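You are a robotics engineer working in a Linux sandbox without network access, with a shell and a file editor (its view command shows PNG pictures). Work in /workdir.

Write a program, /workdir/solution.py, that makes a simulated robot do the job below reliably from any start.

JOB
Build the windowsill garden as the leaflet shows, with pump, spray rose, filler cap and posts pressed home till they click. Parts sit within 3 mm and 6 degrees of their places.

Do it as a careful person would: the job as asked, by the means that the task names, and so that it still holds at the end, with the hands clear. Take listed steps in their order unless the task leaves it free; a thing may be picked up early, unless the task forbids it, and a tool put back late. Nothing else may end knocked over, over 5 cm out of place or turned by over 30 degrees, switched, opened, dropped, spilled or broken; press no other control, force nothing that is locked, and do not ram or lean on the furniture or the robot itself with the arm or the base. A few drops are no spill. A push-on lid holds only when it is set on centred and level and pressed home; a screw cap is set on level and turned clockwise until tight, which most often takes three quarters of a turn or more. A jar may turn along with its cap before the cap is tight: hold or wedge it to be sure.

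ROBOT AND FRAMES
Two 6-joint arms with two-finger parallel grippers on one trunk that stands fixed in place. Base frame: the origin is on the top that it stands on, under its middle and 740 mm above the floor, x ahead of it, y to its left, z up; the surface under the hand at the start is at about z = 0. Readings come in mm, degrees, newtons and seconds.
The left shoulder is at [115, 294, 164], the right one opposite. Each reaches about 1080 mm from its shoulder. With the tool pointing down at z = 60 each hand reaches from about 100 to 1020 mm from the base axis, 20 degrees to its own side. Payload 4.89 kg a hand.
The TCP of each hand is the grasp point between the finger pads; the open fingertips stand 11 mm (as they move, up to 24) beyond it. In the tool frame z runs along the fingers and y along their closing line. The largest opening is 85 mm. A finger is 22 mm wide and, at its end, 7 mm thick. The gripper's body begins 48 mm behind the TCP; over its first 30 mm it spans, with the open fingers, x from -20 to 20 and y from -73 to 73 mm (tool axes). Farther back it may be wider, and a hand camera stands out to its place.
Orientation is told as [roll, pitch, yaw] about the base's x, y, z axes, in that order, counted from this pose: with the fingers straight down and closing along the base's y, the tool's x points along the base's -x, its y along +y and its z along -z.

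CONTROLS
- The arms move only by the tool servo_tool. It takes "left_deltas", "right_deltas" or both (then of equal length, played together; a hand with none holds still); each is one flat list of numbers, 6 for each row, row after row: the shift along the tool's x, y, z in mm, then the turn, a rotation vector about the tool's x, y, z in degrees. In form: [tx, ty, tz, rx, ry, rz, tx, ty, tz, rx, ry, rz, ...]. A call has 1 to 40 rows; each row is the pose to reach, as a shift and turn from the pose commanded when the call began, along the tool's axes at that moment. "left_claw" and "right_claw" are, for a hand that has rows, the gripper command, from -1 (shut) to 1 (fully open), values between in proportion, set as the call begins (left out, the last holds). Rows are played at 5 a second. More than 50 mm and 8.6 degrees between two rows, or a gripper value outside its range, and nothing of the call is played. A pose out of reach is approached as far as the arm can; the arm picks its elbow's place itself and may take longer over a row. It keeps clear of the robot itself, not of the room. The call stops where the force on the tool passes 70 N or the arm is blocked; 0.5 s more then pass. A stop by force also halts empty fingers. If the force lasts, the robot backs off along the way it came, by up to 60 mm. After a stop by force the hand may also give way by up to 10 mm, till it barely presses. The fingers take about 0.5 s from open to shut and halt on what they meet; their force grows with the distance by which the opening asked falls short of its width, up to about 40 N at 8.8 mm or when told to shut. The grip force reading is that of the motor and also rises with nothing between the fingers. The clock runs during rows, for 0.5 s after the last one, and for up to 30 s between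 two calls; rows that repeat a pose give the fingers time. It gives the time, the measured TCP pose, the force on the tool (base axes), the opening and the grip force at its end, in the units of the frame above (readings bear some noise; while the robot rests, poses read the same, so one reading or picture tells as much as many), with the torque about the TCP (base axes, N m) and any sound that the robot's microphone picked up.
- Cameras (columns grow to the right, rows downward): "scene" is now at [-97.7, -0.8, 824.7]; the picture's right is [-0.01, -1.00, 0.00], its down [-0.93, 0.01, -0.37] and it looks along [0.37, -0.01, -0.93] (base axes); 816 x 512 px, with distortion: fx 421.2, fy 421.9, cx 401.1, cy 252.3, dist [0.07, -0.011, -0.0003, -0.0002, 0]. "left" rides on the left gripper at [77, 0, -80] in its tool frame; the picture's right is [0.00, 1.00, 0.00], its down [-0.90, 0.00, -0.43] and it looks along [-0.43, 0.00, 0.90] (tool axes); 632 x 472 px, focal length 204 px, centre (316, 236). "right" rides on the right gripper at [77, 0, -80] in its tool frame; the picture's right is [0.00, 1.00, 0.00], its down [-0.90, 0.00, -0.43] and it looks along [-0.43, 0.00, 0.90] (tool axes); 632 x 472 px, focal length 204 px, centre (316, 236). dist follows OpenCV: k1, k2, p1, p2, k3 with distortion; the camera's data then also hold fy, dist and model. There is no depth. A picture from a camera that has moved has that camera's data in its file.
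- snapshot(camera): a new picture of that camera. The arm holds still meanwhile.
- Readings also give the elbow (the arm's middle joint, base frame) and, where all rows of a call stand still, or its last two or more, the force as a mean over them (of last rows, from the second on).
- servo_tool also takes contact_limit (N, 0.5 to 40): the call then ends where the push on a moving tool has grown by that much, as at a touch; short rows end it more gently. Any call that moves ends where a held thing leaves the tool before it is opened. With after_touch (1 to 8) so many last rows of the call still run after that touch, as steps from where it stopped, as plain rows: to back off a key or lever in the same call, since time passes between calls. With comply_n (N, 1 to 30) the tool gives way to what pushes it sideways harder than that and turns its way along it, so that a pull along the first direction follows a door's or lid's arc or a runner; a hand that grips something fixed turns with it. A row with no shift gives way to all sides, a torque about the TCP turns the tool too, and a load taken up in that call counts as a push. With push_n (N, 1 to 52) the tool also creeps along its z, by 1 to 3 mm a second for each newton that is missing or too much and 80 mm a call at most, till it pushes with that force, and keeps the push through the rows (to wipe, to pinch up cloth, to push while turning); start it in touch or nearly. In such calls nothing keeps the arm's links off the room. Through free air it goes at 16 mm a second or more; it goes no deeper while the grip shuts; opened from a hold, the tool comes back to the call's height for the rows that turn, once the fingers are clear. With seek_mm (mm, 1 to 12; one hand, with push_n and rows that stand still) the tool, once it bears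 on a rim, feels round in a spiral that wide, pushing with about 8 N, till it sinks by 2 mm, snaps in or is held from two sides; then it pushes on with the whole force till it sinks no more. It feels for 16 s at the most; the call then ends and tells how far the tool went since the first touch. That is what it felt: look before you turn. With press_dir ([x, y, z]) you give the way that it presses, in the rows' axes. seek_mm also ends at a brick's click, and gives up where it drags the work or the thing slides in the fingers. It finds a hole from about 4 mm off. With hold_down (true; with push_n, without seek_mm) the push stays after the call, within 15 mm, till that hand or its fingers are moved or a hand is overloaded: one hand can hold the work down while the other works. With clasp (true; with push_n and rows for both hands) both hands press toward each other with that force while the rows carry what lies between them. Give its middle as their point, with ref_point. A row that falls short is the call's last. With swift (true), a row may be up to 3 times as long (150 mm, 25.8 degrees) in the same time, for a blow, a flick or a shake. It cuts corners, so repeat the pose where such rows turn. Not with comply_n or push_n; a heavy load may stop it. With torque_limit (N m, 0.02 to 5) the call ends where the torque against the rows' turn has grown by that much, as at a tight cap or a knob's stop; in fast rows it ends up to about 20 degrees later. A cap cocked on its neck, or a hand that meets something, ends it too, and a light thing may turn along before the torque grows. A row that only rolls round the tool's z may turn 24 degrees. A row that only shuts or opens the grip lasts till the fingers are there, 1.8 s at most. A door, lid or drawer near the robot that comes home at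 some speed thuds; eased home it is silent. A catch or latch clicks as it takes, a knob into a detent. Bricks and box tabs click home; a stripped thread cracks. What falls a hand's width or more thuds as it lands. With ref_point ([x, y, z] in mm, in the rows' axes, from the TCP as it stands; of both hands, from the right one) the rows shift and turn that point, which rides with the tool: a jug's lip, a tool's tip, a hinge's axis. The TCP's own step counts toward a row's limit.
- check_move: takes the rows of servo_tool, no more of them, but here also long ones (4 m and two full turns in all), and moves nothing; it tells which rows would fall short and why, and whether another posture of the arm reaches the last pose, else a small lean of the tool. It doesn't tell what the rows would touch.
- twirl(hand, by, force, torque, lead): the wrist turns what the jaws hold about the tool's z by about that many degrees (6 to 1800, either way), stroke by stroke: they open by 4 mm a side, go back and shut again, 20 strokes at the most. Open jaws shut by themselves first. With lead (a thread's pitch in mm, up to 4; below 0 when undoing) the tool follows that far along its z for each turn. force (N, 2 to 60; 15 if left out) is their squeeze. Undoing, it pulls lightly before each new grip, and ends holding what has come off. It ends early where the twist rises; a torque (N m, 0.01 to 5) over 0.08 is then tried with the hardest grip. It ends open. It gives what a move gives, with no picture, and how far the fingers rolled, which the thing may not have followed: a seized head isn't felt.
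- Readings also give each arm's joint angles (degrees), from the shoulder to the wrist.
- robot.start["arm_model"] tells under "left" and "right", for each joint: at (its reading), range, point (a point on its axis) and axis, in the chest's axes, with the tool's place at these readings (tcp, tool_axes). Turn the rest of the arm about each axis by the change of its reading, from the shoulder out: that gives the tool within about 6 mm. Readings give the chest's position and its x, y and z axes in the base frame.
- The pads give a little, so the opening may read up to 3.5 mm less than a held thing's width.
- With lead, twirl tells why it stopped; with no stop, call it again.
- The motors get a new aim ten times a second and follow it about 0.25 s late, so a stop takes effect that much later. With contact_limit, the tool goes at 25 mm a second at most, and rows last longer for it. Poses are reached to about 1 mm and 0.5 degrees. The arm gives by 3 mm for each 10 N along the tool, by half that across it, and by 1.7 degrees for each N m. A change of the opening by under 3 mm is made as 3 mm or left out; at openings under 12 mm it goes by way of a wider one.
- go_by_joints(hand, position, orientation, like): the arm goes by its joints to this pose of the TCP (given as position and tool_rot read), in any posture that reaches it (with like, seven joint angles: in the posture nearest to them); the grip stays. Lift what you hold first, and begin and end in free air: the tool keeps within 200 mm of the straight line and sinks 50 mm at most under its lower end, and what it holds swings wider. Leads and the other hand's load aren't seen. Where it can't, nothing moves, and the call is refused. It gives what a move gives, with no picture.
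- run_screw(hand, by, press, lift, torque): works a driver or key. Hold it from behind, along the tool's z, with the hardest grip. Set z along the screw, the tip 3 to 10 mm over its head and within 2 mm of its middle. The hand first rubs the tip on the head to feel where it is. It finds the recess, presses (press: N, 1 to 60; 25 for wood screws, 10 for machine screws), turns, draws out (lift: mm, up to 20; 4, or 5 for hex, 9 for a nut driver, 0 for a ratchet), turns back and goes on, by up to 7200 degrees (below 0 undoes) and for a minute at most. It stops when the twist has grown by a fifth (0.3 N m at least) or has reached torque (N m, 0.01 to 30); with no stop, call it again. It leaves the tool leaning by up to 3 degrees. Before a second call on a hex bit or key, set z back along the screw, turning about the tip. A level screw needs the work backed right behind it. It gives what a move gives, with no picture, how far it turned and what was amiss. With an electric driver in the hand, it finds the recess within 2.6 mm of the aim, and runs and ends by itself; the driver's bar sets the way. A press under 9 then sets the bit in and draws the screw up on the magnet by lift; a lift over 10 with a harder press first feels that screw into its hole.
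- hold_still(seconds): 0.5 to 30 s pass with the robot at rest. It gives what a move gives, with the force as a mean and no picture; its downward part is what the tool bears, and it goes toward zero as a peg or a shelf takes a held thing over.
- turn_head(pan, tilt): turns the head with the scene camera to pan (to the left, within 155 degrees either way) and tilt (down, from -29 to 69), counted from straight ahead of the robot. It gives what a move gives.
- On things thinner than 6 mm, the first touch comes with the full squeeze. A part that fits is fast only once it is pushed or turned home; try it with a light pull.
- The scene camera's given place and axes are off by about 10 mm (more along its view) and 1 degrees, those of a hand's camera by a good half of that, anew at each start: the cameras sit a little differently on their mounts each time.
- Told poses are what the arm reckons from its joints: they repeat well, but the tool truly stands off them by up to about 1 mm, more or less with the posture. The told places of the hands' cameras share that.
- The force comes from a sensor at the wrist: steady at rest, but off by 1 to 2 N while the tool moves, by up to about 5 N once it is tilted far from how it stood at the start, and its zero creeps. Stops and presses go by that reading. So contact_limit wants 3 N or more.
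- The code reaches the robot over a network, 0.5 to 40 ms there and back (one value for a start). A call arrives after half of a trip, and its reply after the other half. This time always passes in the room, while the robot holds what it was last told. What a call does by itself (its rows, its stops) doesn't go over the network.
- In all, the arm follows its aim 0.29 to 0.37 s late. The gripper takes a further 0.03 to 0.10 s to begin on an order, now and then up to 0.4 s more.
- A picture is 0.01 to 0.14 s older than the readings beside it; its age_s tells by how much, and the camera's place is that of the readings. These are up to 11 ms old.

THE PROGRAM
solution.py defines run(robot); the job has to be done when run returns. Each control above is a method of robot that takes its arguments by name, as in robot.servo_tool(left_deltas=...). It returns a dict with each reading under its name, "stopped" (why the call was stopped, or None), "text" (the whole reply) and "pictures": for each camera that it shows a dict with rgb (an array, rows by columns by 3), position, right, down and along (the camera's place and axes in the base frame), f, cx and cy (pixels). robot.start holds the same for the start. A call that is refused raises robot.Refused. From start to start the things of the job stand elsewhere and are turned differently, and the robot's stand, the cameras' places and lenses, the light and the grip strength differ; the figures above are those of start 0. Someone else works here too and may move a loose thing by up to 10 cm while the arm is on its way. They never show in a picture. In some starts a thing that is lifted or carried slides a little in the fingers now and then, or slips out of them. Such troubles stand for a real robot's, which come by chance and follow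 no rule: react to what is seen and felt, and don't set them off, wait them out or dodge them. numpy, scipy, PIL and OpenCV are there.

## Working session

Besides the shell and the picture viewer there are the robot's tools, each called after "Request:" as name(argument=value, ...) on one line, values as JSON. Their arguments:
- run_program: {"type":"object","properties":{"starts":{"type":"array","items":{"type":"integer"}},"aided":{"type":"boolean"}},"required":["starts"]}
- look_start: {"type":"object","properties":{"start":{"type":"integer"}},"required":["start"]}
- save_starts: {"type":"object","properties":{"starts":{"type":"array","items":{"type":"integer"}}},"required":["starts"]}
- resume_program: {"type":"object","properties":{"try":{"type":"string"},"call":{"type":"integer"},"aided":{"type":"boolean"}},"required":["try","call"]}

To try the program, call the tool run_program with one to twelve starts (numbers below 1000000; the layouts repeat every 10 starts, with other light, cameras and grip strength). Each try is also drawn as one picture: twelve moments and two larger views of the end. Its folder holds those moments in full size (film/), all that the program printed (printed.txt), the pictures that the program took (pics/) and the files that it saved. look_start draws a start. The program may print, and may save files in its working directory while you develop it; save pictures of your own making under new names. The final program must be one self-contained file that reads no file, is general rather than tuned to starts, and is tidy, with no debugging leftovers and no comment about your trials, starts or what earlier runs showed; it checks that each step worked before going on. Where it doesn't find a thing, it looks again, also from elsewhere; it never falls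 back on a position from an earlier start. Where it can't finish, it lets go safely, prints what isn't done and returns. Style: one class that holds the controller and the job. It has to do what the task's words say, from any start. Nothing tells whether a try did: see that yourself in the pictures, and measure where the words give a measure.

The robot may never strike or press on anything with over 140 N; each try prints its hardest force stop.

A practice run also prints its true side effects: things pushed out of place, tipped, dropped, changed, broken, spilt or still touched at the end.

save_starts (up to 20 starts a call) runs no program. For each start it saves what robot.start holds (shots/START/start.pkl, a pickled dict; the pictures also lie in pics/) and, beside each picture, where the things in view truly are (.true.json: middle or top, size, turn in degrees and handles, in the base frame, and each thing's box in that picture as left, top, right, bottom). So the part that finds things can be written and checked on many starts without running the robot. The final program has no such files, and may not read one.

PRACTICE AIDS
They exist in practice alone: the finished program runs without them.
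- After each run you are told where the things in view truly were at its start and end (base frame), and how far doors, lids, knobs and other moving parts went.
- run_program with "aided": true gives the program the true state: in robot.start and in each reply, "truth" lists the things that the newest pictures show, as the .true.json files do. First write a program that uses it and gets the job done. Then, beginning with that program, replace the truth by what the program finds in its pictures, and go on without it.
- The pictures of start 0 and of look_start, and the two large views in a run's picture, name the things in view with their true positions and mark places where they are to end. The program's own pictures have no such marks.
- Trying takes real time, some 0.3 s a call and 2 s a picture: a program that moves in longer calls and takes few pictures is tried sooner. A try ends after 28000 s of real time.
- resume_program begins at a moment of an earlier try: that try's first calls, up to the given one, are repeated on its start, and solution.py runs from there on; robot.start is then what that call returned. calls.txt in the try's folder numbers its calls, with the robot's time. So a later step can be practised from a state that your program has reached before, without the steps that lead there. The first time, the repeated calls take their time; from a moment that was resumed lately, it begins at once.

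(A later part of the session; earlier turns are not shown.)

```bash
cd /workdir && cat src/70_handle.py
```

```text
    # ------------------------------------------------------------------ taking and placing

    def look(self, hand):
        """A picture for the work at hand; older ones are dropped, as things may have moved since."""
        self.views = self.views[-2:]
        return self.snap(hand)

    def confirm(self, thing, views, least=PRESENT - 0.06):
        """Fits a loose thing to fresh pictures, and counts it as lost if the last one should show it and doesn't."""
        pose, score = self.settle(views, thing.pose, thing.form, thing)
        if len(views) > 1:
            score = self.settle(views[-1:], pose, thing.form, thing, reaches=(1.5,))[1]
        shown = self.in_sight(views[-1], carry(pose, thing.form.skin), self.screens(views[-1], thing))
        if score < least and shown.sum() > 8:
            self.lose(thing)
            return False
        thing.pose = pose
        return True

    def check_around(self, view, target):
        """Makes sure of the small parts near a place, and looks for those that have gone missing."""
        for thing in list(self.things):
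            if (thing.kind in SMALL_PARTS and thing.seat is None and thing is not self.carried
                    and 1 < norm(thing.pose[:2, 3] - target[:2]) < 150 and self.witnesses([view], thing.pose, thing.form, thing)):
                self.confirm(thing, [view])
        if self.lost():
            places = self.free_places(5, 6)
            self.find_small(places[norm(places[:, :2] - target[:2]) < 220], SMALL_PARTS, False)

    def take(self, thing, plan):
        """Grips and lifts a thing; False if it is not where the plan has it."""
        hand, opening, to_tool = plan.hand, plan.width + PLAY, inverse(thing.pose) @ plan.tool
        if not (self.make_way(hand, plan.beside) and self.travel(hand, shift(z=plan.hover) @ plan.tool)):
            return False
        self.set_opening(hand, opening)
        self.views = []
        above = self.look(hand)
        self.check_around(above, thing.pose[:3, 3])
        if not self.confirm(thing, [above]):
            return False
        if thing.kind in ('pump', 'post'):
            self.orient(thing, 2)
        tool = thing.pose @ to_tool
        if (norm(untwist(inverse(plan.tool) @ tool)[3:]) > 40
                or np.isinf(self.effort(hand, tool[None], opening, self.obstacles(thing), plan.beside)[0])):
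            return False
        self.glide(hand, shift(z=HOVER - 10) @ tool)
        if not self.glide(hand, tool, 5, contact_limit=4) and self.confirm(thing, [above, self.look(hand)]):
            plan.start, tool = thing.pose, thing.pose @ to_tool
            self.glide(hand, tool, 2)
            self.set_opening(hand, plan.width - SQUEEZE.get(thing.kind, 10))
            if self.holds(plan):
                self.note_grip(thing, plan, self.look(hand))
                self.carried, self.ghosts = thing, self.lost()[::-1]
            else:
                self.set_opening(hand, opening)
                self.lose(thing)
        self.glide(hand, shift(z=12) @ self.aim[hand], 4)
        self.glide(hand, shift(z=HOVER) @ tool, 15)
        return self.carried is not None

    def holds(self, plan):
        return self.state[plan.hand + '_gripper_force'] > 3 and abs(self.opening(plan.hand) - plan.width) < 3.5

    def note_grip(self, thing, plan, view):
        """Measures how a part sits in the fingers that have just closed on it, and keeps how it looks there."""
        spread = 0.6, 0.3, 0, 0, 0, 0.4
        thing.pose = self.fit([view], view.tool @ plan.held, thing.form, spread, (3, 1.5), [thing], self.pads(view))[0]
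        plan.held, plan.seen = inverse(view.tool) @ thing.pose, self.trace(view, thing)

    @staticmethod
    def pads(view):
        """The level frame between the fingertips whose y is their closing line."""
        x, y, z = carry(view.tool, [[0, 0, fingertip(view.opening) - 6]])[0]
        return flat_poses(x, y, np.degrees(np.arctan2(-view.tool[0, 1], view.tool[1, 1])), z)

    def check_grip(self, thing, plan, view):
        """Makes sure that a part is still held, and measures how far it has sunk or swung between the fingers."""
        if not self.holds(plan):
            raise InterruptedError('the hand is empty')
        thing.pose, pads, screens = view.tool @ plan.held, self.pads(view), self.screens(view, thing)

        def support(pose):
            return self.support([self.match_edges(view, pose, plan.seen, 1.5, screens)])

        # Only on a long, level part does the camera tell a swing from a slide.
        swing = 2.0 * (thing.kind in LONG_PARTS)
        guesses = [pads @ shift(z=-sunk) @ turn('y', angle) @ inverse(pads) @ thing.pose
                   for sunk in range(0, 15, 2) for angle in np.arange(-5 * swing, 5 * swing + 1)]
        slid, better = max((self.fit([view], pose, plan.seen, (0.3, 0.2, 2, 0, swing, 0.3), (3, 2, 1.5), [thing], pads)
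                            for pose in sorted(guesses, key=support)[-3:]), key=lambda one: one[1])
        moved = np.abs(carry(thing.pose, thing.form.skin) - carry(slid, thing.form.skin))[:, 2].max()
        if moved > 2 and better > support(thing.pose) + 0.1 + 0.008 * min(moved, 15):
            thing.pose, plan.held = slid, inverse(view.tool) @ slid

    def register(self, view, trusted=True):
        """Sets the garden where this arm reckons it by a picture; False if the picture doesn't show it there."""
        base = self.base()
        grounded = shift(z=-self.tank.pose[2, 3]) @ base.pose
        pose, support = self.fit([view], grounded, base.form, (2, 2, 1, 0, 0, 1), (4, 2.5, 1.5), [base])
        if trusted and support > 0.45:
            self.move_garden(pose)
        return support > 0.45

    def preview(self, thing, plan):
        """Measures the seat of a long part with the empty hand, from the same place above it as the part will be."""
        hand, place, tool = plan.hand, inverse(self.tank.pose) @ plan.end, plan.end @ inverse(plan.held)
        if not (self.make_way(hand, plan.beside) and self.travel(hand, shift(z=plan.hover) @ tool)):
            return False
        self.set_opening(hand, plan.width + PLAY)
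        view = self.look(hand)
        if not self.register(view):
            self.seek_garden()
            return False
        plan.end = self.tank.pose @ place
        if thing.kind == 'bar':
            plan.end = self.fit([view], plan.end, POST_TOPS, (1, 1, 0, 0, 0, 0.2), (2.5, 1.5), self.all_of('post'))[0]
        return True

    def line_up(self, thing, plan, high):
        """Takes a fresh picture of a held part and the garden; None if the garden is not where it was.

        Only from high up does the camera see enough of the garden to place it.
        """
        view, place = self.look(plan.hand), inverse(self.tank.pose) @ plan.end
        self.check_grip(thing, plan, view)
        if thing.kind not in LONG_PARTS and not self.register(view, high):
            return None
        plan.end = self.tank.pose @ place
        return view

    def find_seat(self, view, host, seat):
        """Where a picture shows a seat, going by the edges of its host around it."""
        form, local = SimpleNamespace(**vars(host.form)), inverse(host.seat) @ seat
        form.edges = form.edges[norm(form.edges[:, :2] - local[:2, 3]) < 30]
        return self.fit([view], host.pose, form, (0.7, 0.7, 0, 0, 0, 0), (3, 1.5), [host])[0] @ local

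    def carry_to(self, thing, plan):
        """Brings a held thing over the place it is to go."""
        load, blocks = carry(plan.held, thing.form.skin), self.obstacles()
        hovers = np.array([shift(z=height) @ plan.end @ inverse(plan.held) for height in range(25, 200, 5)])
        joints = self.postures(plan.hand, hovers)
        hovers, joints = hovers[np.isfinite(joints).all(1)], joints[np.isfinite(joints).all(1)]
        if not len(hovers):
            return False
        gaps = np.r_[self.arm_gaps(plan.hand, joints, blocks, plan.width, PART_HEIGHT, plan.beside),
                     self.load_gaps(plan.hand, joints, blocks, load, plan.beside)]
        return self.travel(plan.hand, hovers[(np.minimum(gaps - TRAVEL_MARGIN - 2, 0) ** 2).sum(0).argmin()], load)

    def lower(self, hand, tool, rim):
        """Lowers the hand toward a pose, slowly at the height of a rim and at the end; tells how high it bears."""
        start = (self.aim[hand] - tool)[2, 3]
        heights = np.r_[start:rim + 4:-4.0, rim + 3:rim - 3:-1.0, rim - 3:3:-3.0, min(3, rim - 3):-BEYOND:-1.0]
        self.glide(hand, shift(z=start) @ tool, 3)
        self.play(hand, [shift(z=height) @ tool for height in heights[heights <= start]], contact_limit=4)
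        if self.state['stopped'] and self.load(hand)[2] < 2.5:
            self.glide(hand, shift(z=-2.2) @ self.aim[hand], 1.5)
        return (self.tool(hand) - tool)[2, 3]

    def press(self, hand, force, lowest):
        """Pushes down in short steps till something snaps in, or that force or height is reached."""
        for _ in range(20):
            if self.snapped() or self.load(hand)[2] > force or self.tool(hand)[2, 3] < lowest:
                break
            if self.glide(hand, shift(z=-2) @ self.aim[hand], 1.1):
                break

    def snapped(self):
        return 'snap' in self.heard or 'click' in self.heard

    def let_go(self, thing, plan):
        hand = plan.hand
        self.glide(hand, shift(z=max((self.tool(hand) - self.aim[hand])[2, 3] - 0.5, 0)) @ self.aim[hand], 3)
        thing.pose, self.carried = self.tool(hand) @ plan.held, None
        self.set_opening(hand, plan.width + RELEASE)
        self.glide(hand, shift(z=20) @ self.aim[hand], 7)
        self.glide(hand, shift(z=HOVER - 35) @ self.aim[hand])

    def set_down(self, thing, plan, anyway=False):
        """Sets a held thing down for a new grip, unless something is seen or felt to be in the way.

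        What may then roll or topple counts as lost, so that it is looked at anew.
        """
        view = self.look(plan.hand)
        self.check_around(view, plan.end[:3, 3])
        self.check_grip(thing, plan, view)
        tool = plan.end @ inverse(plan.held)
        if anyway or distance_to_blocks(carry(plan.end, thing.form.skin), self.solids(thing)).min() > 15:
            landed = self.lower(plan.hand, tool, 8) < 12
            if landed or anyway:
                self.let_go(thing, plan)
                thing.pose = shift(*(thing.pose - plan.end)[:2, 3]) @ plan.end
                if not landed or thing.form.round and abs(thing.pose[2, 2]) < 0.9:
                    self.lose(thing)
        return self.carried is None

    def put_back(self, thing, plan):
        """Sets a held thing down where it was taken from, else at a free place, else right below the hand."""
        self.glide(plan.hand, shift(z=ENTRY[thing.kind][0] + 75) @ self.aim[plan.hand], 8)
        goal = self.spots(thing, thing.form.stances[1] if thing.kind == 'post' else plan.start)
        goal.ends, goal.costs = np.r_[[plan.start], goal.ends], np.r_[0, goal.costs]
        costs = self.putting(plan, plan.hand, goal, self.obstacles(), plan.beside)
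        for index in costs.argsort()[:3]:
            plan.end = goal.ends[index]
            if np.isfinite(costs[index]) and self.carry_to(thing, plan):
                break
        else:
            here = self.tool(plan.hand) @ plan.held
            plan.end = shift(z=-carry(here, thing.form.skin)[:, 2].min()) @ here
        self.set_down(thing, plan, True)

    def push_on(self, hand, thing, force, drawn=np.zeros(3)):
        """Pushes on a part's top with the fingers shut, and may draw it along; tells how high above that top they bear."""
        rims = carry(thing.pose, thing.form.edges[:, :3])
        top = shift(*rims[rims[:, 2] > rims[:, 2].max() - 1, :2].mean(0), self.blocks_of(thing.kind, thing.pose)[:, 7].max())
        tools = turn('z', heading(self.aim[hand]) + np.arange(0, 360, 15)) @ DOWNWARD @ shift(z=-fingertip(0))
        tools = top @ np.r_[tools, twist(np.r_[drawn / 10, np.cross(UP, drawn) / 5]) @ tools]
        costs = sum(self.effort(hand, poses, 0, self.obstacles(thing), self.joints(self.other(hand)))
                    for poses in (tools, shift(*drawn) @ tools)) / 2
        tool = tools[(costs + norm(tools[:, :3, 0] - self.aim[hand][:3, 0])).argmin()]
        self.set_opening(hand, 0)
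        if np.isinf(costs.min()) or not self.travel(hand, shift(z=70) @ tool):
            return np.inf
        before, view = thing.pose, self.look(hand)
        if not (self.confirm(thing, [view]) if thing.seat is None else self.register(view)):
            return np.inf
        tool = thing.pose @ inverse(before) @ tool
        height = self.lower(hand, tool, 5)
        if height < 9:
            self.press(hand, force, tool[2, 3] - BEYOND)
            if drawn.any():
                tool = shift(*drawn) @ tool
                self.play(hand, [shift(*drawn * k / 4 + max(2 * k - 4, 0) * UP) @ self.aim[hand] for k in range(1, 5)])
        self.glide(hand, shift(z=max(height, 0) + 10) @ tool, 5)
        self.glide(hand, shift(z=70) @ tool)
        return height

    def drag(self, thing):
        """Draws or rolls a part that the fingers can't get round away from what stands beside it."""
        middle, blocks = carry(thing.pose, [thing.form.middle])[0], self.solids(thing)
        ways = circle(DRAG, 0)[:, :3]
        gaps = distance_to_blocks(middle + np.multiply.outer([0.3, 1, 2], ways), blocks[blocks[:, 7] > middle[2]]).min(2)
        for hand in HANDS[::1 if middle[1] > 0 else -1]:
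            if self.make_way(hand) and self.push_on(hand, thing, 0, ways[gaps.clip(1, 80).prod(0).argmax()]) < np.inf:
                break
        self.lose(thing)

    def lid_on_top(self, dome, plan):
        """Feels which way up a dome stands that has fallen, as its clear lid can't be seen."""
        height = self.push_on(plan.hand, dome, 0) if self.make_way(plan.hand, plan.beside) else np.inf
        dome.fallen = np.isinf(height) and plan.setbacks < 3
        if height < 1.5 - BEYOND:
            dome.pose = dome.pose @ dome.form.stances[2]
        return 1.5 - BEYOND < height < BEYOND

    def verify(self, thing, plan, height):
        """Whether pictures show a part down in its seat, and in the middle of it; it was let go that much higher."""
        views = [self.look(plan.hand)]
        self.register(views[0])
        for _ in range(3):
            fits = [self.fit(views, shift(z=z) @ thing.pose, thing.form, (0.7, 0.7, 0.5, 0, 0, 0), (2.5, 1.5), [thing])
                    for z in np.arange(0, max(height, 1), 4)]
            thing.pose, support = max(fits, key=lambda one: one[1] + 0.1 * (one is fits[0]))
            if support > PRESENT:
                aside = norm((thing.pose - self.tank.pose @ thing.seat)[:2, 3]) * (thing.kind in LOOSE_FITS)
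                return thing.pose is fits[0][0] and aside < 2.0 + 0.3 * plan.setbacks
            thing.pose, views = fits[0][0], [self.look_at(self.on_top(thing.pose[:3, 3]), 220) or views[0]]
        self.lose(thing)
        return False

    def catches(self, hand, tool):
        """Lowers a long part to a pose just past a rim; tells whether an end of it bears there."""
        torque = np.array(self.state[hand + '_ft_torque'])
        self.glide(hand, shift(z=(self.aim[hand] - tool)[2, 3]) @ tool, 3)
        self.glide(hand, tool, 1.5)
        self.call('hold_still', seconds=0.5)
        return self.load(hand)[2] > 4 or norm((self.state[hand + '_ft_torque'] - torque)[:2]) > 0.3

    def insert(self, thing, plan, host, seat):
        """Lines a held part up with its seat and lowers it in; where it lands on a rim, it is tried a little aside."""
        hand, long, (entry, slack) = plan.hand, thing.kind in LONG_PARTS, ENTRY[thing.kind]
        self.heard = ''
        for index, (x, y) in enumerate(PROBES[:1] * 2 + PROBES):
            view = self.line_up(thing, plan, index == 0)
            if view is None:
                return False
            if index < 2 and not long and host.kind != 'deck':
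                plan.end = self.find_seat(view, host, seat)
                if thing.kind in LOOSE_FITS:
                    plan.end[:2, 3] = (plan.end + self.tank.pose @ seat)[:2, 3] / 2
            tool = plan.end @ inverse(plan.held)
            tool = shift(*(x * tool[:3, 0] + y * tool[:3, 1])[:2]) @ tool
            if index < 2:
                self.glide(hand, shift(z=entry + (25, 7)[index]) @ tool, 5, contact_limit=5)
                continue
            height = entry if long and self.catches(hand, shift(z=entry - 4) @ tool) else self.lower(hand, tool, entry)
            if 1 - BEYOND < height < slack:
                break
            self.glide(hand, shift(z=max(entry, height) + 6) @ tool, 4)
            if height > entry + 20:
                return False
        else:
            return False
        if thing.kind in CLICKING:
            self.press(hand, 28, tool[2, 3] - 2.5)
        self.let_go(thing, plan)
        thing.seat, thing.pose = seat, plan.end
        if thing.kind in CLICKING and not self.snapped():
            self.push_on(hand, thing, 52)
        if not (self.snapped() if thing.kind in CLICKING else self.verify(thing, plan, height)):
            thing.seat = None
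        return thing.seat is not None

    def recover(self, hand):
        """After a part has left the fingers: counts it as lost below the hand, and lifts the hand clear."""
        thing, self.carried = self.carried, None
        thing.pose = shift(*self.tool(hand)[:2, 3]) @ turn('z', heading(thing.pose))
        self.lose(thing)
        self.glide(hand, shift(z=max(170 - self.tool(hand)[2, 3], 30)) @ self.aim[hand])
        self.set_opening(hand, FULL_OPENING)
        self.views = []

    def options(self, kind, seat, setbacks):
        """Plans, each with its thing, that take a part toward its seat or else move something out of the way."""
        loose = [thing for thing in self.things if thing.kind in GRIPS and thing.seat is None]
        blocking = [thing for thing in loose
                    if distance_to_blocks(carry(thing.pose, thing.form.skin), self.blocks_of(kind, seat)).min() < 8]
        wanted = blocking or [thing for thing in loose if thing.kind == kind]
        plans = [(self.choose(thing, seat if thing.kind == kind else None, setbacks), thing) for thing in wanted]
        if wanted and not any(plan for plan, _ in plans):
            places = np.array([thing.pose[:2, 3] for thing in wanted] + [seat[:2, 3]])
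            plans = [(self.choose(thing, None, setbacks), thing) for thing in loose
                     if thing.kind in SMALL_PARTS and norm(places - thing.pose[:2, 3]).min() < 110]
        return [(plan, thing) for plan, thing in plans if plan]

    def attempt(self, thing, plan, host):
        """Carries a plan out, and leaves the hand empty; tells whether all went as planned."""
        seat = inverse(self.tank.pose) @ plan.end
        # From higher up the camera sees both ends of the bar.
        plan.hover = HOVER + 45 * (plan.seated and thing.kind == 'bar')
        if plan.seated and thing.kind == 'dome' and thing.fallen and not self.lid_on_top(thing, plan):
            return False
        if plan.seated and thing.kind in LONG_PARTS and not self.preview(thing, plan) or not self.take(thing, plan):
            return False
        arrived = self.carry_to(thing, plan)
        if arrived and (self.insert(thing, plan, host, seat) if plan.seated else self.set_down(thing, plan)):
            return True
        if self.carried:
            self.put_back(thing, plan)
            if arrived and plan.seated:
                self.seek_garden()
                for doubted in [other for other in self.things if other.fallen and other.seat is None]:
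                    self.lose(doubted)
        return False

    def install(self, kind, host_kind, place):
        """One step of the leaflet; tells whether it was done."""
        setbacks = 0
        for _ in range(18):
            if self.missing(kind):
                self.seek(kind)
            seat = self.tank.pose @ shift(*place)
            host = min((thing for thing in self.all_of(host_kind) if thing.seat is not None),
                       key=lambda thing: norm(thing.pose[:3, 3] - seat[:3, 3]))
            plan, thing = min(self.options(kind, seat, setbacks), key=lambda option: option[0].cost, default=(None, None))
            if plan is None:
                setbacks += 2
                for thing in [thing for thing in self.all_of(kind) if thing.seat is None][:1]:
                    self.drag(thing)
            else:
                try:
                    setbacks += not self.attempt(thing, plan, host)
                except InterruptedError:
                    self.recover(plan.hand)
                if thing.seat is not None:
                    return True
            if setbacks > 9:
                break
        return False

    def build(self):
        """Does the job, draws the hands back and prints what is left undone."""
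        steps = list(STEPS)
        if self.survey():
            while steps and self.install(*steps[0]):
                del steps[0]
        for hand in HANDS:
            self.park(hand)
        print('Not done: ' + ', '.join(step[0] for step in steps) if steps else 'The garden is built.')
```

```bash
cd /workdir && cat src/45_detect.py src/50_world.py
```

```text
    # ------------------------------------------------------------------ finding things

    def balance(self, views, table):
        """Takes the table's colour as each camera sees it."""
        grid = carry(table.pose, [(x, y, 0) for x in range(-600, 601, 40) for y in range(-440, 441, 40)])
        for hand in HANDS:
            seen = np.concatenate([self.sample(view.rgb, self.project(view, grid[self.in_sight(view, grid, ())]))
                                   for view in views if view.hand == hand])
            tone = np.log(seen[seen.max(1) < max(245, np.percentile(seen.max(1), 20))] + 12.0)
            self.table_tone[hand] = np.float32(np.median(tone - tone.mean(1, keepdims=True), 0))

    def tint(self, view, colour):
        """How much each pixel has of a colour; the step from the table to a thing of that colour is about 1."""
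        if colour not in view.maps:
            tones = np.log(cv2.GaussianBlur(view.rgb, (0, 0), 0.6) + np.float32(12)) - self.table_tone[view.hand]
            red, green, blue = np.moveaxis(tones, -1, 0)
            hues = red - green, blue - (red + green) / 2
            share = np.prod([np.clip(np.minimum(hue - low, high - hue) / 0.16 + 0.5, 0, 1)
                             for hue, (low, high) in zip(hues, COLOURS[colour])], 0)
            view.maps[colour] = np.uint8(50 * np.maximum(share * (5.6 - green) / 0.7 if colour == 'black' else share, 0))
        return view.maps[colour] / np.float32(50)

    def silhouette(self, view, pose, form):
        """Pixel places round the coloured part of a shape, and the outward directions there."""
        hulls = [cv2.convexHull(np.float32(self.project(view, carry(pose, piece))))[:, 0] for piece in form.pieces]
        found = []
        for hull in hulls:
            ring = np.r_[hull, hull[:1]]
            lengths = np.r_[0, np.cumsum(norm(np.diff(ring, axis=0)))]
            points = np.transpose([np.interp(np.arange(32) / 32 * lengths[-1], lengths, axis) for axis in ring.T])
            along = np.roll(points, -1, 0) - np.roll(points, 1, 0)
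            outward = along[:, ::-1] * [1, -1] / np.maximum(norm(along), 1e-6)[:, None]
            found += [np.r_[point, way] for point, way in zip(points, outward)
                      if all(cv2.pointPolygonTest(other, tuple(point + 1.5 * way), False) < 0 for other in hulls)]
        return np.hsplit(np.reshape(found, (-1, 4)), 2)

    def fill(self, view, pose, form, offsets=((0, 0, 0),)):
        """The share of a shape's outline at which its colour ends, for each of some small shifts."""
        points, outward = self.silhouette(view, pose, form)
        middle = carry(pose, [form.middle])
        points = points + (self.project(view, middle + offsets) - self.project(view, middle))[:, None]
        deeper, inner, outer, farther = (self.sample(self.tint(view, form.colour), points + reach * outward)
                                         for reach in (-4.5, -1.7, 1.7, 4.5))
        # Along its outline, metal mirrors what lies beside it.
        inner = np.maximum(inner, deeper * (form.colour == 'metal'))
        seen = self.uncovered(view, points + 4.5 * outward)
        return (np.clip((inner - np.maximum(outer, farther)) / 0.45, 0, 1) * seen).sum(1) / (seen.sum(1) + 3)

    def remoteness(self, view, points):
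        """The distance from the camera to points, counted as longer where the view of them is flat."""
        rays = self.camera(view)[:3, 3] - points
        return norm(rays) / np.clip(1.4 * rays[..., 2] / norm(rays), 0.1, 1)

    def shows(self, view, point, within=CLOSE):
        return self.remoteness(view, point) < within and self.in_sight(view, point[None], self.screens(view))[0]

    def witnesses(self, views, pose, form, *ignored):
        """The nearest few views that show most of a shape."""
        points = carry(pose, (form.paint[::len(form.paint) // 12 + 1] + form.middle) / 2 + UP)
        ranges = [self.remoteness(view, points.mean(0)) for view in views]
        found = [(distance, view) for distance, view in sorted(zip(ranges, views), key=lambda pair: pair[0])
                 if self.in_sight(view, points, self.screens(view, *ignored)).mean() > 0.6]
        return [view for distance, view in found[:4] if distance < 2 * found[0][0]]

    def settle(self, views, pose, form, *ignored, reaches=(4, 3, 2, 1.5), leaning=False, slide=110):
        """Fits a resting shape to the pictures; gives its pose and how well they bear it out."""
        spread = (5, 5, 5, 10, 10, 10) if leaning else (6, 6, 0, 0, 0, 0 if form.round and abs(pose[2, 2]) > 0.999 else 8)
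        pose, support = self.fit(views, pose, form, spread, reaches, ignored, shift(*carry(pose, [form.middle])[0]))
        if len(form.ends):
            ways = np.arange(-slide, slide + 1)
            poses = pose @ [shift(*way * form.lengthwise) for way in ways]
            lowest = carry(poses, form.skin)[..., 2].min(1)
            possible = (lowest > min(lowest[slide], 0) - 3) & (leaning | (lowest < lowest[slide] + 2))
            pose = poses[(self.rate(views, poses, form.ends, 1) - np.abs(ways) / 3000 + possible).argmax()]
            pose, support = self.fit(views, pose, form, spread, reaches[-3:], ignored, shift(*carry(pose, [form.middle])[0]))
        if colour_of(form, pose) is None:
            return pose, self.clarity(views, pose, form, *ignored)
        return pose, (support + np.mean([self.fill(view, pose, form) for view in views])) / 2

    def likeness(self, view, form, stance, places):
        """For each of some places, how much one picture looks like a shape there."""
        middle, sizes, eye = carry(stance, [form.middle])[0], np.ptp(form.paint, axis=0), self.camera(view)[:3, 3]
        if colour_of(form, stance):
            pixels = self.project(view, places + middle)[:, None]
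            compass = circle(1.0, 0)[::2, :2] * (view.focal[0] / norm(places + middle - eye))[:, None, None]
            inner, outer = (self.sample(self.tint(view, form.colour), pixels + size * compass).mean(1)
                            for size in (0.3 * sizes.min(), 0.9 * min(sizes.max(), 2 * sizes.min())))
            return np.clip(inner - outer, -0.3, 1.5)
        x, y, z = places.T
        if abs(stance[2, 2]) < 0.9:
            return np.max([self.edge_evidence(view, flat_poses(x, y, yaw, z) @ stance, form.edges[::4], 2)[0]
                           for yaw in range(0, 180, 15)], 0) / len(form.edges[::4])
        edges = self.outline(form, np.array([400.0, 0, 500]))[::2]
        poses = flat_poses(x, y, np.degrees(np.arctan2(eye[1] - y, eye[0] - x)), z)
        return self.edge_evidence(view, poses, edges, 1 + (eye[2] < 350))[0] / len(edges)

    def hints(self, views, form, stance, places):
        """For each of some places, how much the pictures that show it speak for a shape there."""
        middles = places + carry(stance, [form.middle])[0]
        values, weights = np.zeros((2, len(views), len(places)))
        for view, value, weight in zip(views, values, weights):
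            near = self.in_sight(view, middles, ()) & (norm(middles - self.camera(view)[:3, 3]) < 800)
            if near.any():
                value[near] = self.likeness(view, form, stance, places[near])
                weight[near] = np.minimum(350 / self.remoteness(view, places[near]), 1) ** 2
        striking = np.argsort(-(values * weights).max(0, initial=0))[:4000]
        for (view, weight), some in product(zip(views, weights), np.array_split(np.sort(striking), 20)):
            weight[some] *= self.in_sight(view, middles[some], self.screens(view))
        return (values * weights).sum(0) / (weights.sum(0) + 0.05)

    def lay(self, views, form, guesses, offsets):
        """The few guessed poses in which a shape best meets the pictures, each moved by the best of some offsets."""
        shifts, found = np.array([shift(*offset) for offset in offsets]), []
        for pose in guesses:
            poses, rating = shifts @ pose, 0
            for view in views:
                eye = carry(inverse(pose), [self.camera(view)[:3, 3]])[0]
                edges = self.outline(form, eye)[::2]
                rating = rating + self.edge_evidence(view, poses, edges, 1 + (norm(eye) < 350))[0] / len(edges)
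                if colour_of(form, pose):
                    rating += self.fill(view, pose, form, shifts[:, :3, 3]) / 2
            found.append((rating.max(), poses[rating.argmax()]))
        return [pose for _, pose in sorted(found, key=lambda one: -one[0])[:4]]

    def identify(self, views, kind, stances, place):
        """Score, kind and pose of what best explains the pictures of a place: that part, or one that looks like it."""
        rivals = [(kind, stance) for stance in stances]
        rivals += [(RIVALS[kind], stance) for stance in SHAPES[RIVALS[kind]].stances[:2]] if kind in RIVALS else []
        seeing, found = self.witnesses(views, shift(*place) @ stances[0], SHAPES[kind]), [(0.0, kind, None)]
        for name, stance in rivals if seeing else ():
            form = SHAPES[name]
            yaws = [0] if form.round and abs(stance[2, 2]) > 0.99 else range(0, 360, 12)
            for guess in self.lay(seeing, form, flat_poses(*place[:2], yaws, place[2]) @ stance,
                                  product(range(-16, 17, 2), repeat=2)):
                pose, score = self.settle(seeing, guess, form)
                if len(form.ends):
                    # Moved lengthwise, it may be in view of other pictures.
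                    others = self.witnesses(views, pose, form)
                    pose, score = self.settle(others, pose, form, reaches=(2, 1.5), slide=10) if others else (pose, 0.0)
                found.append((score, name, pose))
        return max(found, key=lambda one: one[0])

    def sightings(self, views, kind, places, stances):
        """Score, kind and pose of what is seen at the places that most look like a kind of part."""
        form, found = SHAPES[kind], []
        for group in [stances] if colour_of(form, stances[0]) else [[stance] for stance in stances]:
            rating = np.max([self.hints(views, form, stance, places) for stance in group], 0)
            least = max(0.4 * rating.max(initial=0), 0.1 if colour_of(form, group[0]) else 0.04)
            for _ in range(8):
                if rating.max(initial=0) > least:
                    place = places[rating.argmax()]
                    rating[norm(places - place) < 30] = 0
                    found.append(self.identify(views, kind, group, place))
        return [(score, name, pose) for score, name, pose in found if score > 0.35 and self.has_room(SHAPES[name], pose)]

    def has_room(self, form, pose):
        """Whether a shape can be at a pose, for all that is known to be around it."""
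        gaps = distance_to_blocks(carry(pose, np.r_[[form.middle], form.skin]), self.screens(self.views[-1])).min(1)
        return gaps[0] > 4 and gaps.clip(-8, 0).mean() > -0.8

    def leaning(self, views, kind, point):
        """Score, kind and pose of sightings near a point, for a part that may lean on something or stick in a hole."""
        form, found = SHAPES[kind], []
        centred, span = shift(*-form.middle), np.arange(-20, 21) * (7 if kind == 'post' else 5)
        middles = np.array(list(product(span, span, range(10, 140, 5)))) + point * [1, 1, 0]
        middles = np.concatenate([some[distance_to_blocks(some, self.solids()).min(1) > 3]
                                  for some in np.array_split(middles, 12)])
        if kind == 'post':
            views = [view for view in views if self.shows(view, point, 1.3 * CLOSE)][-4:]
            rating = self.hints(views, form, form.rests[0] @ centred, middles)
            return self.askew(views, kind) + self.try_poses(views, kind, self.rods(views, middles[np.argsort(-rating)[:250]]))
        rating = self.hints(views, form, centred, middles)
        turns = [turn('z', yaw) @ turn('y', tilt) @ turn('z', spin) for tilt in range(0, 181, 20)
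                 for yaw in np.linspace(0, 360, int(1 + 17 * np.sin(np.radians(tilt))), endpoint=False)
                 for spin in range(0, 1 if form.round else 180, 45)]
        for _ in range(2):
            middle = middles[rating.argmax()]
            rating[norm(middles - middle) < 30] = -1
            seeing = self.witnesses(views, shift(*middle) @ centred, form)
            for guess in self.lay(seeing, form, shift(*middle) @ turns @ centred,
                                  product(range(-9, 10, 3), repeat=3)) if seeing else ():
                pose, score = self.settle(seeing, guess, form, reaches=(5, 4, 3, 2, 1.5), leaning=True)
                found.append((score - 0.06, kind, pose))
        return found

    def rods(self, views, points):
        """Poses of a post through two of some points, by how long a streak of its colour the pictures show between them."""
        ends = np.array(list(combinations(points, 2)))
        ends = ends[np.abs(norm(ends[:, 1] - ends[:, 0]) - 100) < 55]
        spots, rating = np.linspace(ends[:, 0], ends[:, 1], 12), np.zeros(len(ends))
        for view in views:
            aside = np.cross(ends[:, 1] - ends[:, 0], ends[:, 0] - self.camera(view)[:3, 3])
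            colour = [self.sample(self.tint(view, 'metal'), self.project(view, spots + way * aside / norm(aside)[:, None]))
                      for way in (-13, 13, -3, 3)]
            rating += np.sqrt(np.clip(np.max(colour[2:], 0) - np.max(colour[:2], 0), 0, 0.5).sum(0))
        ends = ends[np.argsort(-rating ** 2 * norm(ends[:, 1] - ends[:, 0]))[:300]]
        return pointing(ends.mean(1), ends[:, 1] - ends[:, 0]) @ turn('y', 90) @ shift(*-SHAPES['post'].middle)

    def straight_edges(self, views, longest):
        """For each straight edge that two pictures may both show in free space, a pose at its end with x along it."""
        fans, found = [], [np.empty((0, 2, 3))]
        for view in views:
            ends = cv2.createLineSegmentDetector().detect(np.uint8(16 * np.sqrt(np.float32(view.rgb[..., 0]))))[0].reshape(-1, 2, 2)
            ends = ends[(norm(ends[:, 1] - ends[:, 0]) > 18) & self.uncovered(view, ends).all(1)]
            flat = cv2.undistortPoints(((ends - view.centre) / view.focal).reshape(-1, 1, 2), np.eye(3), view.lens)
            rays = np.c_[flat[:, 0], np.ones(len(flat))].reshape(-1, 2, 3) @ self.camera(view)[:3, :3].T
            fans.append((self.camera(view)[:3, 3], rays / norm(rays)[..., None]))
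        for (eye, rays), (other_eye, others) in permutations(fans, 2):
            normals = np.cross(others[:, 0], others[:, 1])
            ranges = (normals @ (other_eye - eye))[:, None, None] / np.einsum('mk,nek->mne', normals, rays)
            ends = eye + ranges[..., None] * rays
            toward, lengths = ends.mean(2) - other_eye, norm(ends[:, :, 1] - ends[:, :, 0])
            between = (toward @ others.transpose(0, 2, 1)).min(2) / norm(toward) > others.prod(1).sum(1)[:, None]
            found.append(ends[between & (lengths > 60) & (lengths < longest + 15) & (ranges.min(2) > 60)
                              & (np.abs(ends[..., 2] - 125) < 125).all(2)])
        ends = np.concatenate(found)
        ends = ends[distance_to_blocks(ends.mean(1), self.screens(views[-1])).min(1) > 2]
        ends = np.r_[ends, ends[:, ::-1]]
        return pointing(ends[:, 0], ends[:, 1] - ends[:, 0])

    def askew(self, views, kind):
        """Score, kind and pose of sightings of a long part that may lie at any height and slope."""
        form = SHAPES[kind]
        poses = (self.straight_edges(views, np.ptp(form.paint, axis=0).max())[:, None] @ form.rolls).reshape(-1, 4, 4)
        poses = poses[(carry(poses, form.skin[:12])[..., 2].min(1, initial=0) > -8) & (self.stray([kind], poses[:, :3, 3]) < 400)]
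        rating = self.rate(views, poses, form.marks, 2) if len(poses) else np.zeros(0)
        return self.try_poses(views, kind, poses[np.argsort(-rating)[:300]])

    def try_poses(self, views, kind, poses):
        """Score, kind and pose of a long part, fitted from the first few distinct ones of some guessed poses."""
        form, found = SHAPES[kind], []
        poses = poses[[index for index, pose in enumerate(poses) if self.has_room(form, pose)]]
        while len(poses) and len(found) < 8:
            seeing, pose = self.witnesses(views, poses[0], form), poses[0]
            poses = poses[norm(carry(poses, form.skin[:4]) - carry(pose, form.skin[:4])).max(1) > 30]
            if len(seeing) > 1:
                pose, score = self.settle(seeing, pose, form, reaches=(5, 4, 3, 2, 1.5), leaning=True)
                if form.round and tilt_of(pose) < 4:
                    pose = shift(*carry(pose, [form.middle])[0] - form.middle)
                # Each half has to rest on something.
                points, half = carry(pose, form.skin), (form.skin - form.middle) @ form.lengthwise > 0
                gaps = np.minimum(distance_to_blocks(points, self.screens(views[-1])).min(1), points[:, 2])
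                found.append((score - np.clip(max(gaps[half].min(), gaps[~half].min()) / 250, 0.05, 0.25), kind, pose))
        return found

    def in_seats(self, views, kind):
        """Score, kind and pose of what is seen in the open seats of a part, should it have fallen into one."""
        form, found = SHAPES[kind], []
        for seat in [self.tank.pose @ shift(*place) for name, _, place in STEPS if name == kind]:
            top = carry(seat, [form.blocks[:, 7].max() * UP])
            seeing = [view for view in views if self.shows(view, top[0])]
            if len(seeing) > 1:
                pose, support = self.fit(seeing, seat, form, (1.5, 1.5, 3, 0, 0, 0), (4, 2.5, 1.5))
                found.append((support + 0.08, kind, pose))
        return [one for one in found if one[0] > SURE]

    # ------------------------------------------------------------------ what is known of the surroundings

    @staticmethod
    def blocks_of(kind, pose):
        """Upright blocks that cover a thing at a pose."""
        blocks = SHAPES[kind].blocks.copy()
        middles = carry(pose, np.c_[blocks[:, :2], blocks[:, 6:].mean(1)])
        half = np.c_[blocks[:, 3:5], (blocks[:, 7] - blocks[:, 6]) / 2]
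        yaw = heading(pose)
        if tilt_of(pose) > 8:
            yaw = np.degrees(np.arctan2(pose[1, 2], pose[0, 2]))
            half[:, :2] += blocks[:, 5:6]
            half = half @ np.abs(turn('z', -yaw) @ pose)[:3, :3].T
            blocks[:, 5] = 0
        return np.c_[middles[:, :2], np.full(len(blocks), yaw), half[:, :2], blocks[:, 5],
                     middles[:, 2] - half[:, 2], middles[:, 2] + half[:, 2]]

    def solids(self, *ignored):
        kept = [thing for thing in self.things if not any(thing is other for other in ignored)]
        return np.concatenate([MAST] + [self.blocks_of(thing.kind, thing.pose) for thing in kept])

    def obstacles(self, *ignored):
        """Lost things still count where they were; until the table is found, so does all low space ahead."""
        if self.table is None:
            return np.r_[MAST, [block(1000, 0, 650, 1500, 0, 420)]]
        return np.concatenate([self.solids(self.carried, *ignored)]
                              + [self.blocks_of(ghost.kind, ghost.pose) for ghost in self.lost()])

    def screens(self, view, *ignored):
        """All that may hide something in a picture, the arms included."""
        if 'arms' not in view.maps:
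            view.maps['arms'] = np.array([
                drum(0.9 * radius, z - 0.8 * radius, z + 0.8 * radius, x, y) for hand in HANDS
                for centres, radii in self.arm_balls(hand, view.joints[hand])[:4 + (hand != view.hand)]
                for (x, y, z), radius in zip(centres[0], radii) if radius > 15])
        return np.r_[self.solids(*ignored), view.maps['arms']]

    def add(self, kind, pose, fallen=False):
        self.things.append(SimpleNamespace(kind=kind, form=SHAPES[kind], pose=pose, seat=None, fallen=fallen))
        return self.things[-1]

    def lose(self, thing):
        self.things = [other for other in self.things if other is not thing]
        self.ghosts = [ghost for ghost in self.ghosts if ghost is not thing] + [thing]

    def all_of(self, kind):
        return [thing for thing in self.things if thing.kind == kind]

    def missing(self, kind):
        return len(self.all_of(kind)) < SHAPES[kind].count

    def lost(self, kinds=SHAPES):
        """The missing things at each place where they were believed to be since they were last held, the latest first."""
        return [ghost for ghost in self.ghosts[::-1] if ghost.kind in kinds and self.missing(ghost.kind)]

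    def last_places(self, kinds):
        return [self.on_top(carry(ghost.pose, [ghost.form.middle])[0]) for ghost in self.lost(kinds)]

    def stray(self, kinds, points):
        """How far points are from the nearest place where a thing of these kinds was lost; zero if none was."""
        return np.min([norm((ghost.pose[:3, 3] - points)[..., :2]) for ghost in self.lost(kinds)] or [0], 0)

    def free_places(self, step, gap, *ignored, back=470):
        """A grid of places on the table that keep a gap from all that is known."""
        places = carry(self.table.pose, [(x, y, 0) for x in range(-620, 621, step) for y in range(-470, back + 1, step)])
        blocks = np.r_[self.solids(*ignored), [drum(70, 0, 100, SHOULDER[0], side * SHOULDER[1]) for side in (-1, 1)]]
        blocks = blocks[blocks[:, 6] < 40]
        return np.concatenate([some[distance_to_blocks(some + 8 * UP, blocks).min(1) > gap]
                               for some in np.array_split(places, len(places) // 4000 + 1)])

    def landing_places(self):
        """A fine grid of places where a fallen part may lie: on or behind the table, on deck or holder, in the tank."""
        places = [self.free_places(5, 5, back=600)]
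        for thing in self.all_of('deck') + self.all_of('holder') + [self.tank] * (self.base() is self.tank):
            half_x, half_y, level = thing.form.blocks[0, [3, 4, 7]]
            grid = carry(thing.pose, list(product(np.arange(5 - half_x, half_x, 5), np.arange(5 - half_y, half_y, 5), [level])))
            places.append(grid[distance_to_blocks(grid + 8 * UP, self.solids()).min(1) > 6])
        return np.concatenate(places)

    def on_top(self, point):
        """A point, raised out of whatever low thing stands there."""
        column = point + np.arange(160, -1, -5)[:, None] * UP
        free = np.logical_and.accumulate(distance_to_blocks(column, self.solids()).min(1) > 7)
        return column[max(free.sum() - 1, 0)]

    def base(self):
        """The large part of the garden that is best seen from above."""
        return next((deck for deck in self.all_of('deck') if deck.seat is not None), self.tank)

    def move_garden(self, pose):
        """Takes a new pose of the garden's base, for all that is seated."""
        change = pose @ inverse(self.base().pose)
        for thing in self.things:
            if thing.seat is not None:
                thing.pose = change @ thing.pose
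```

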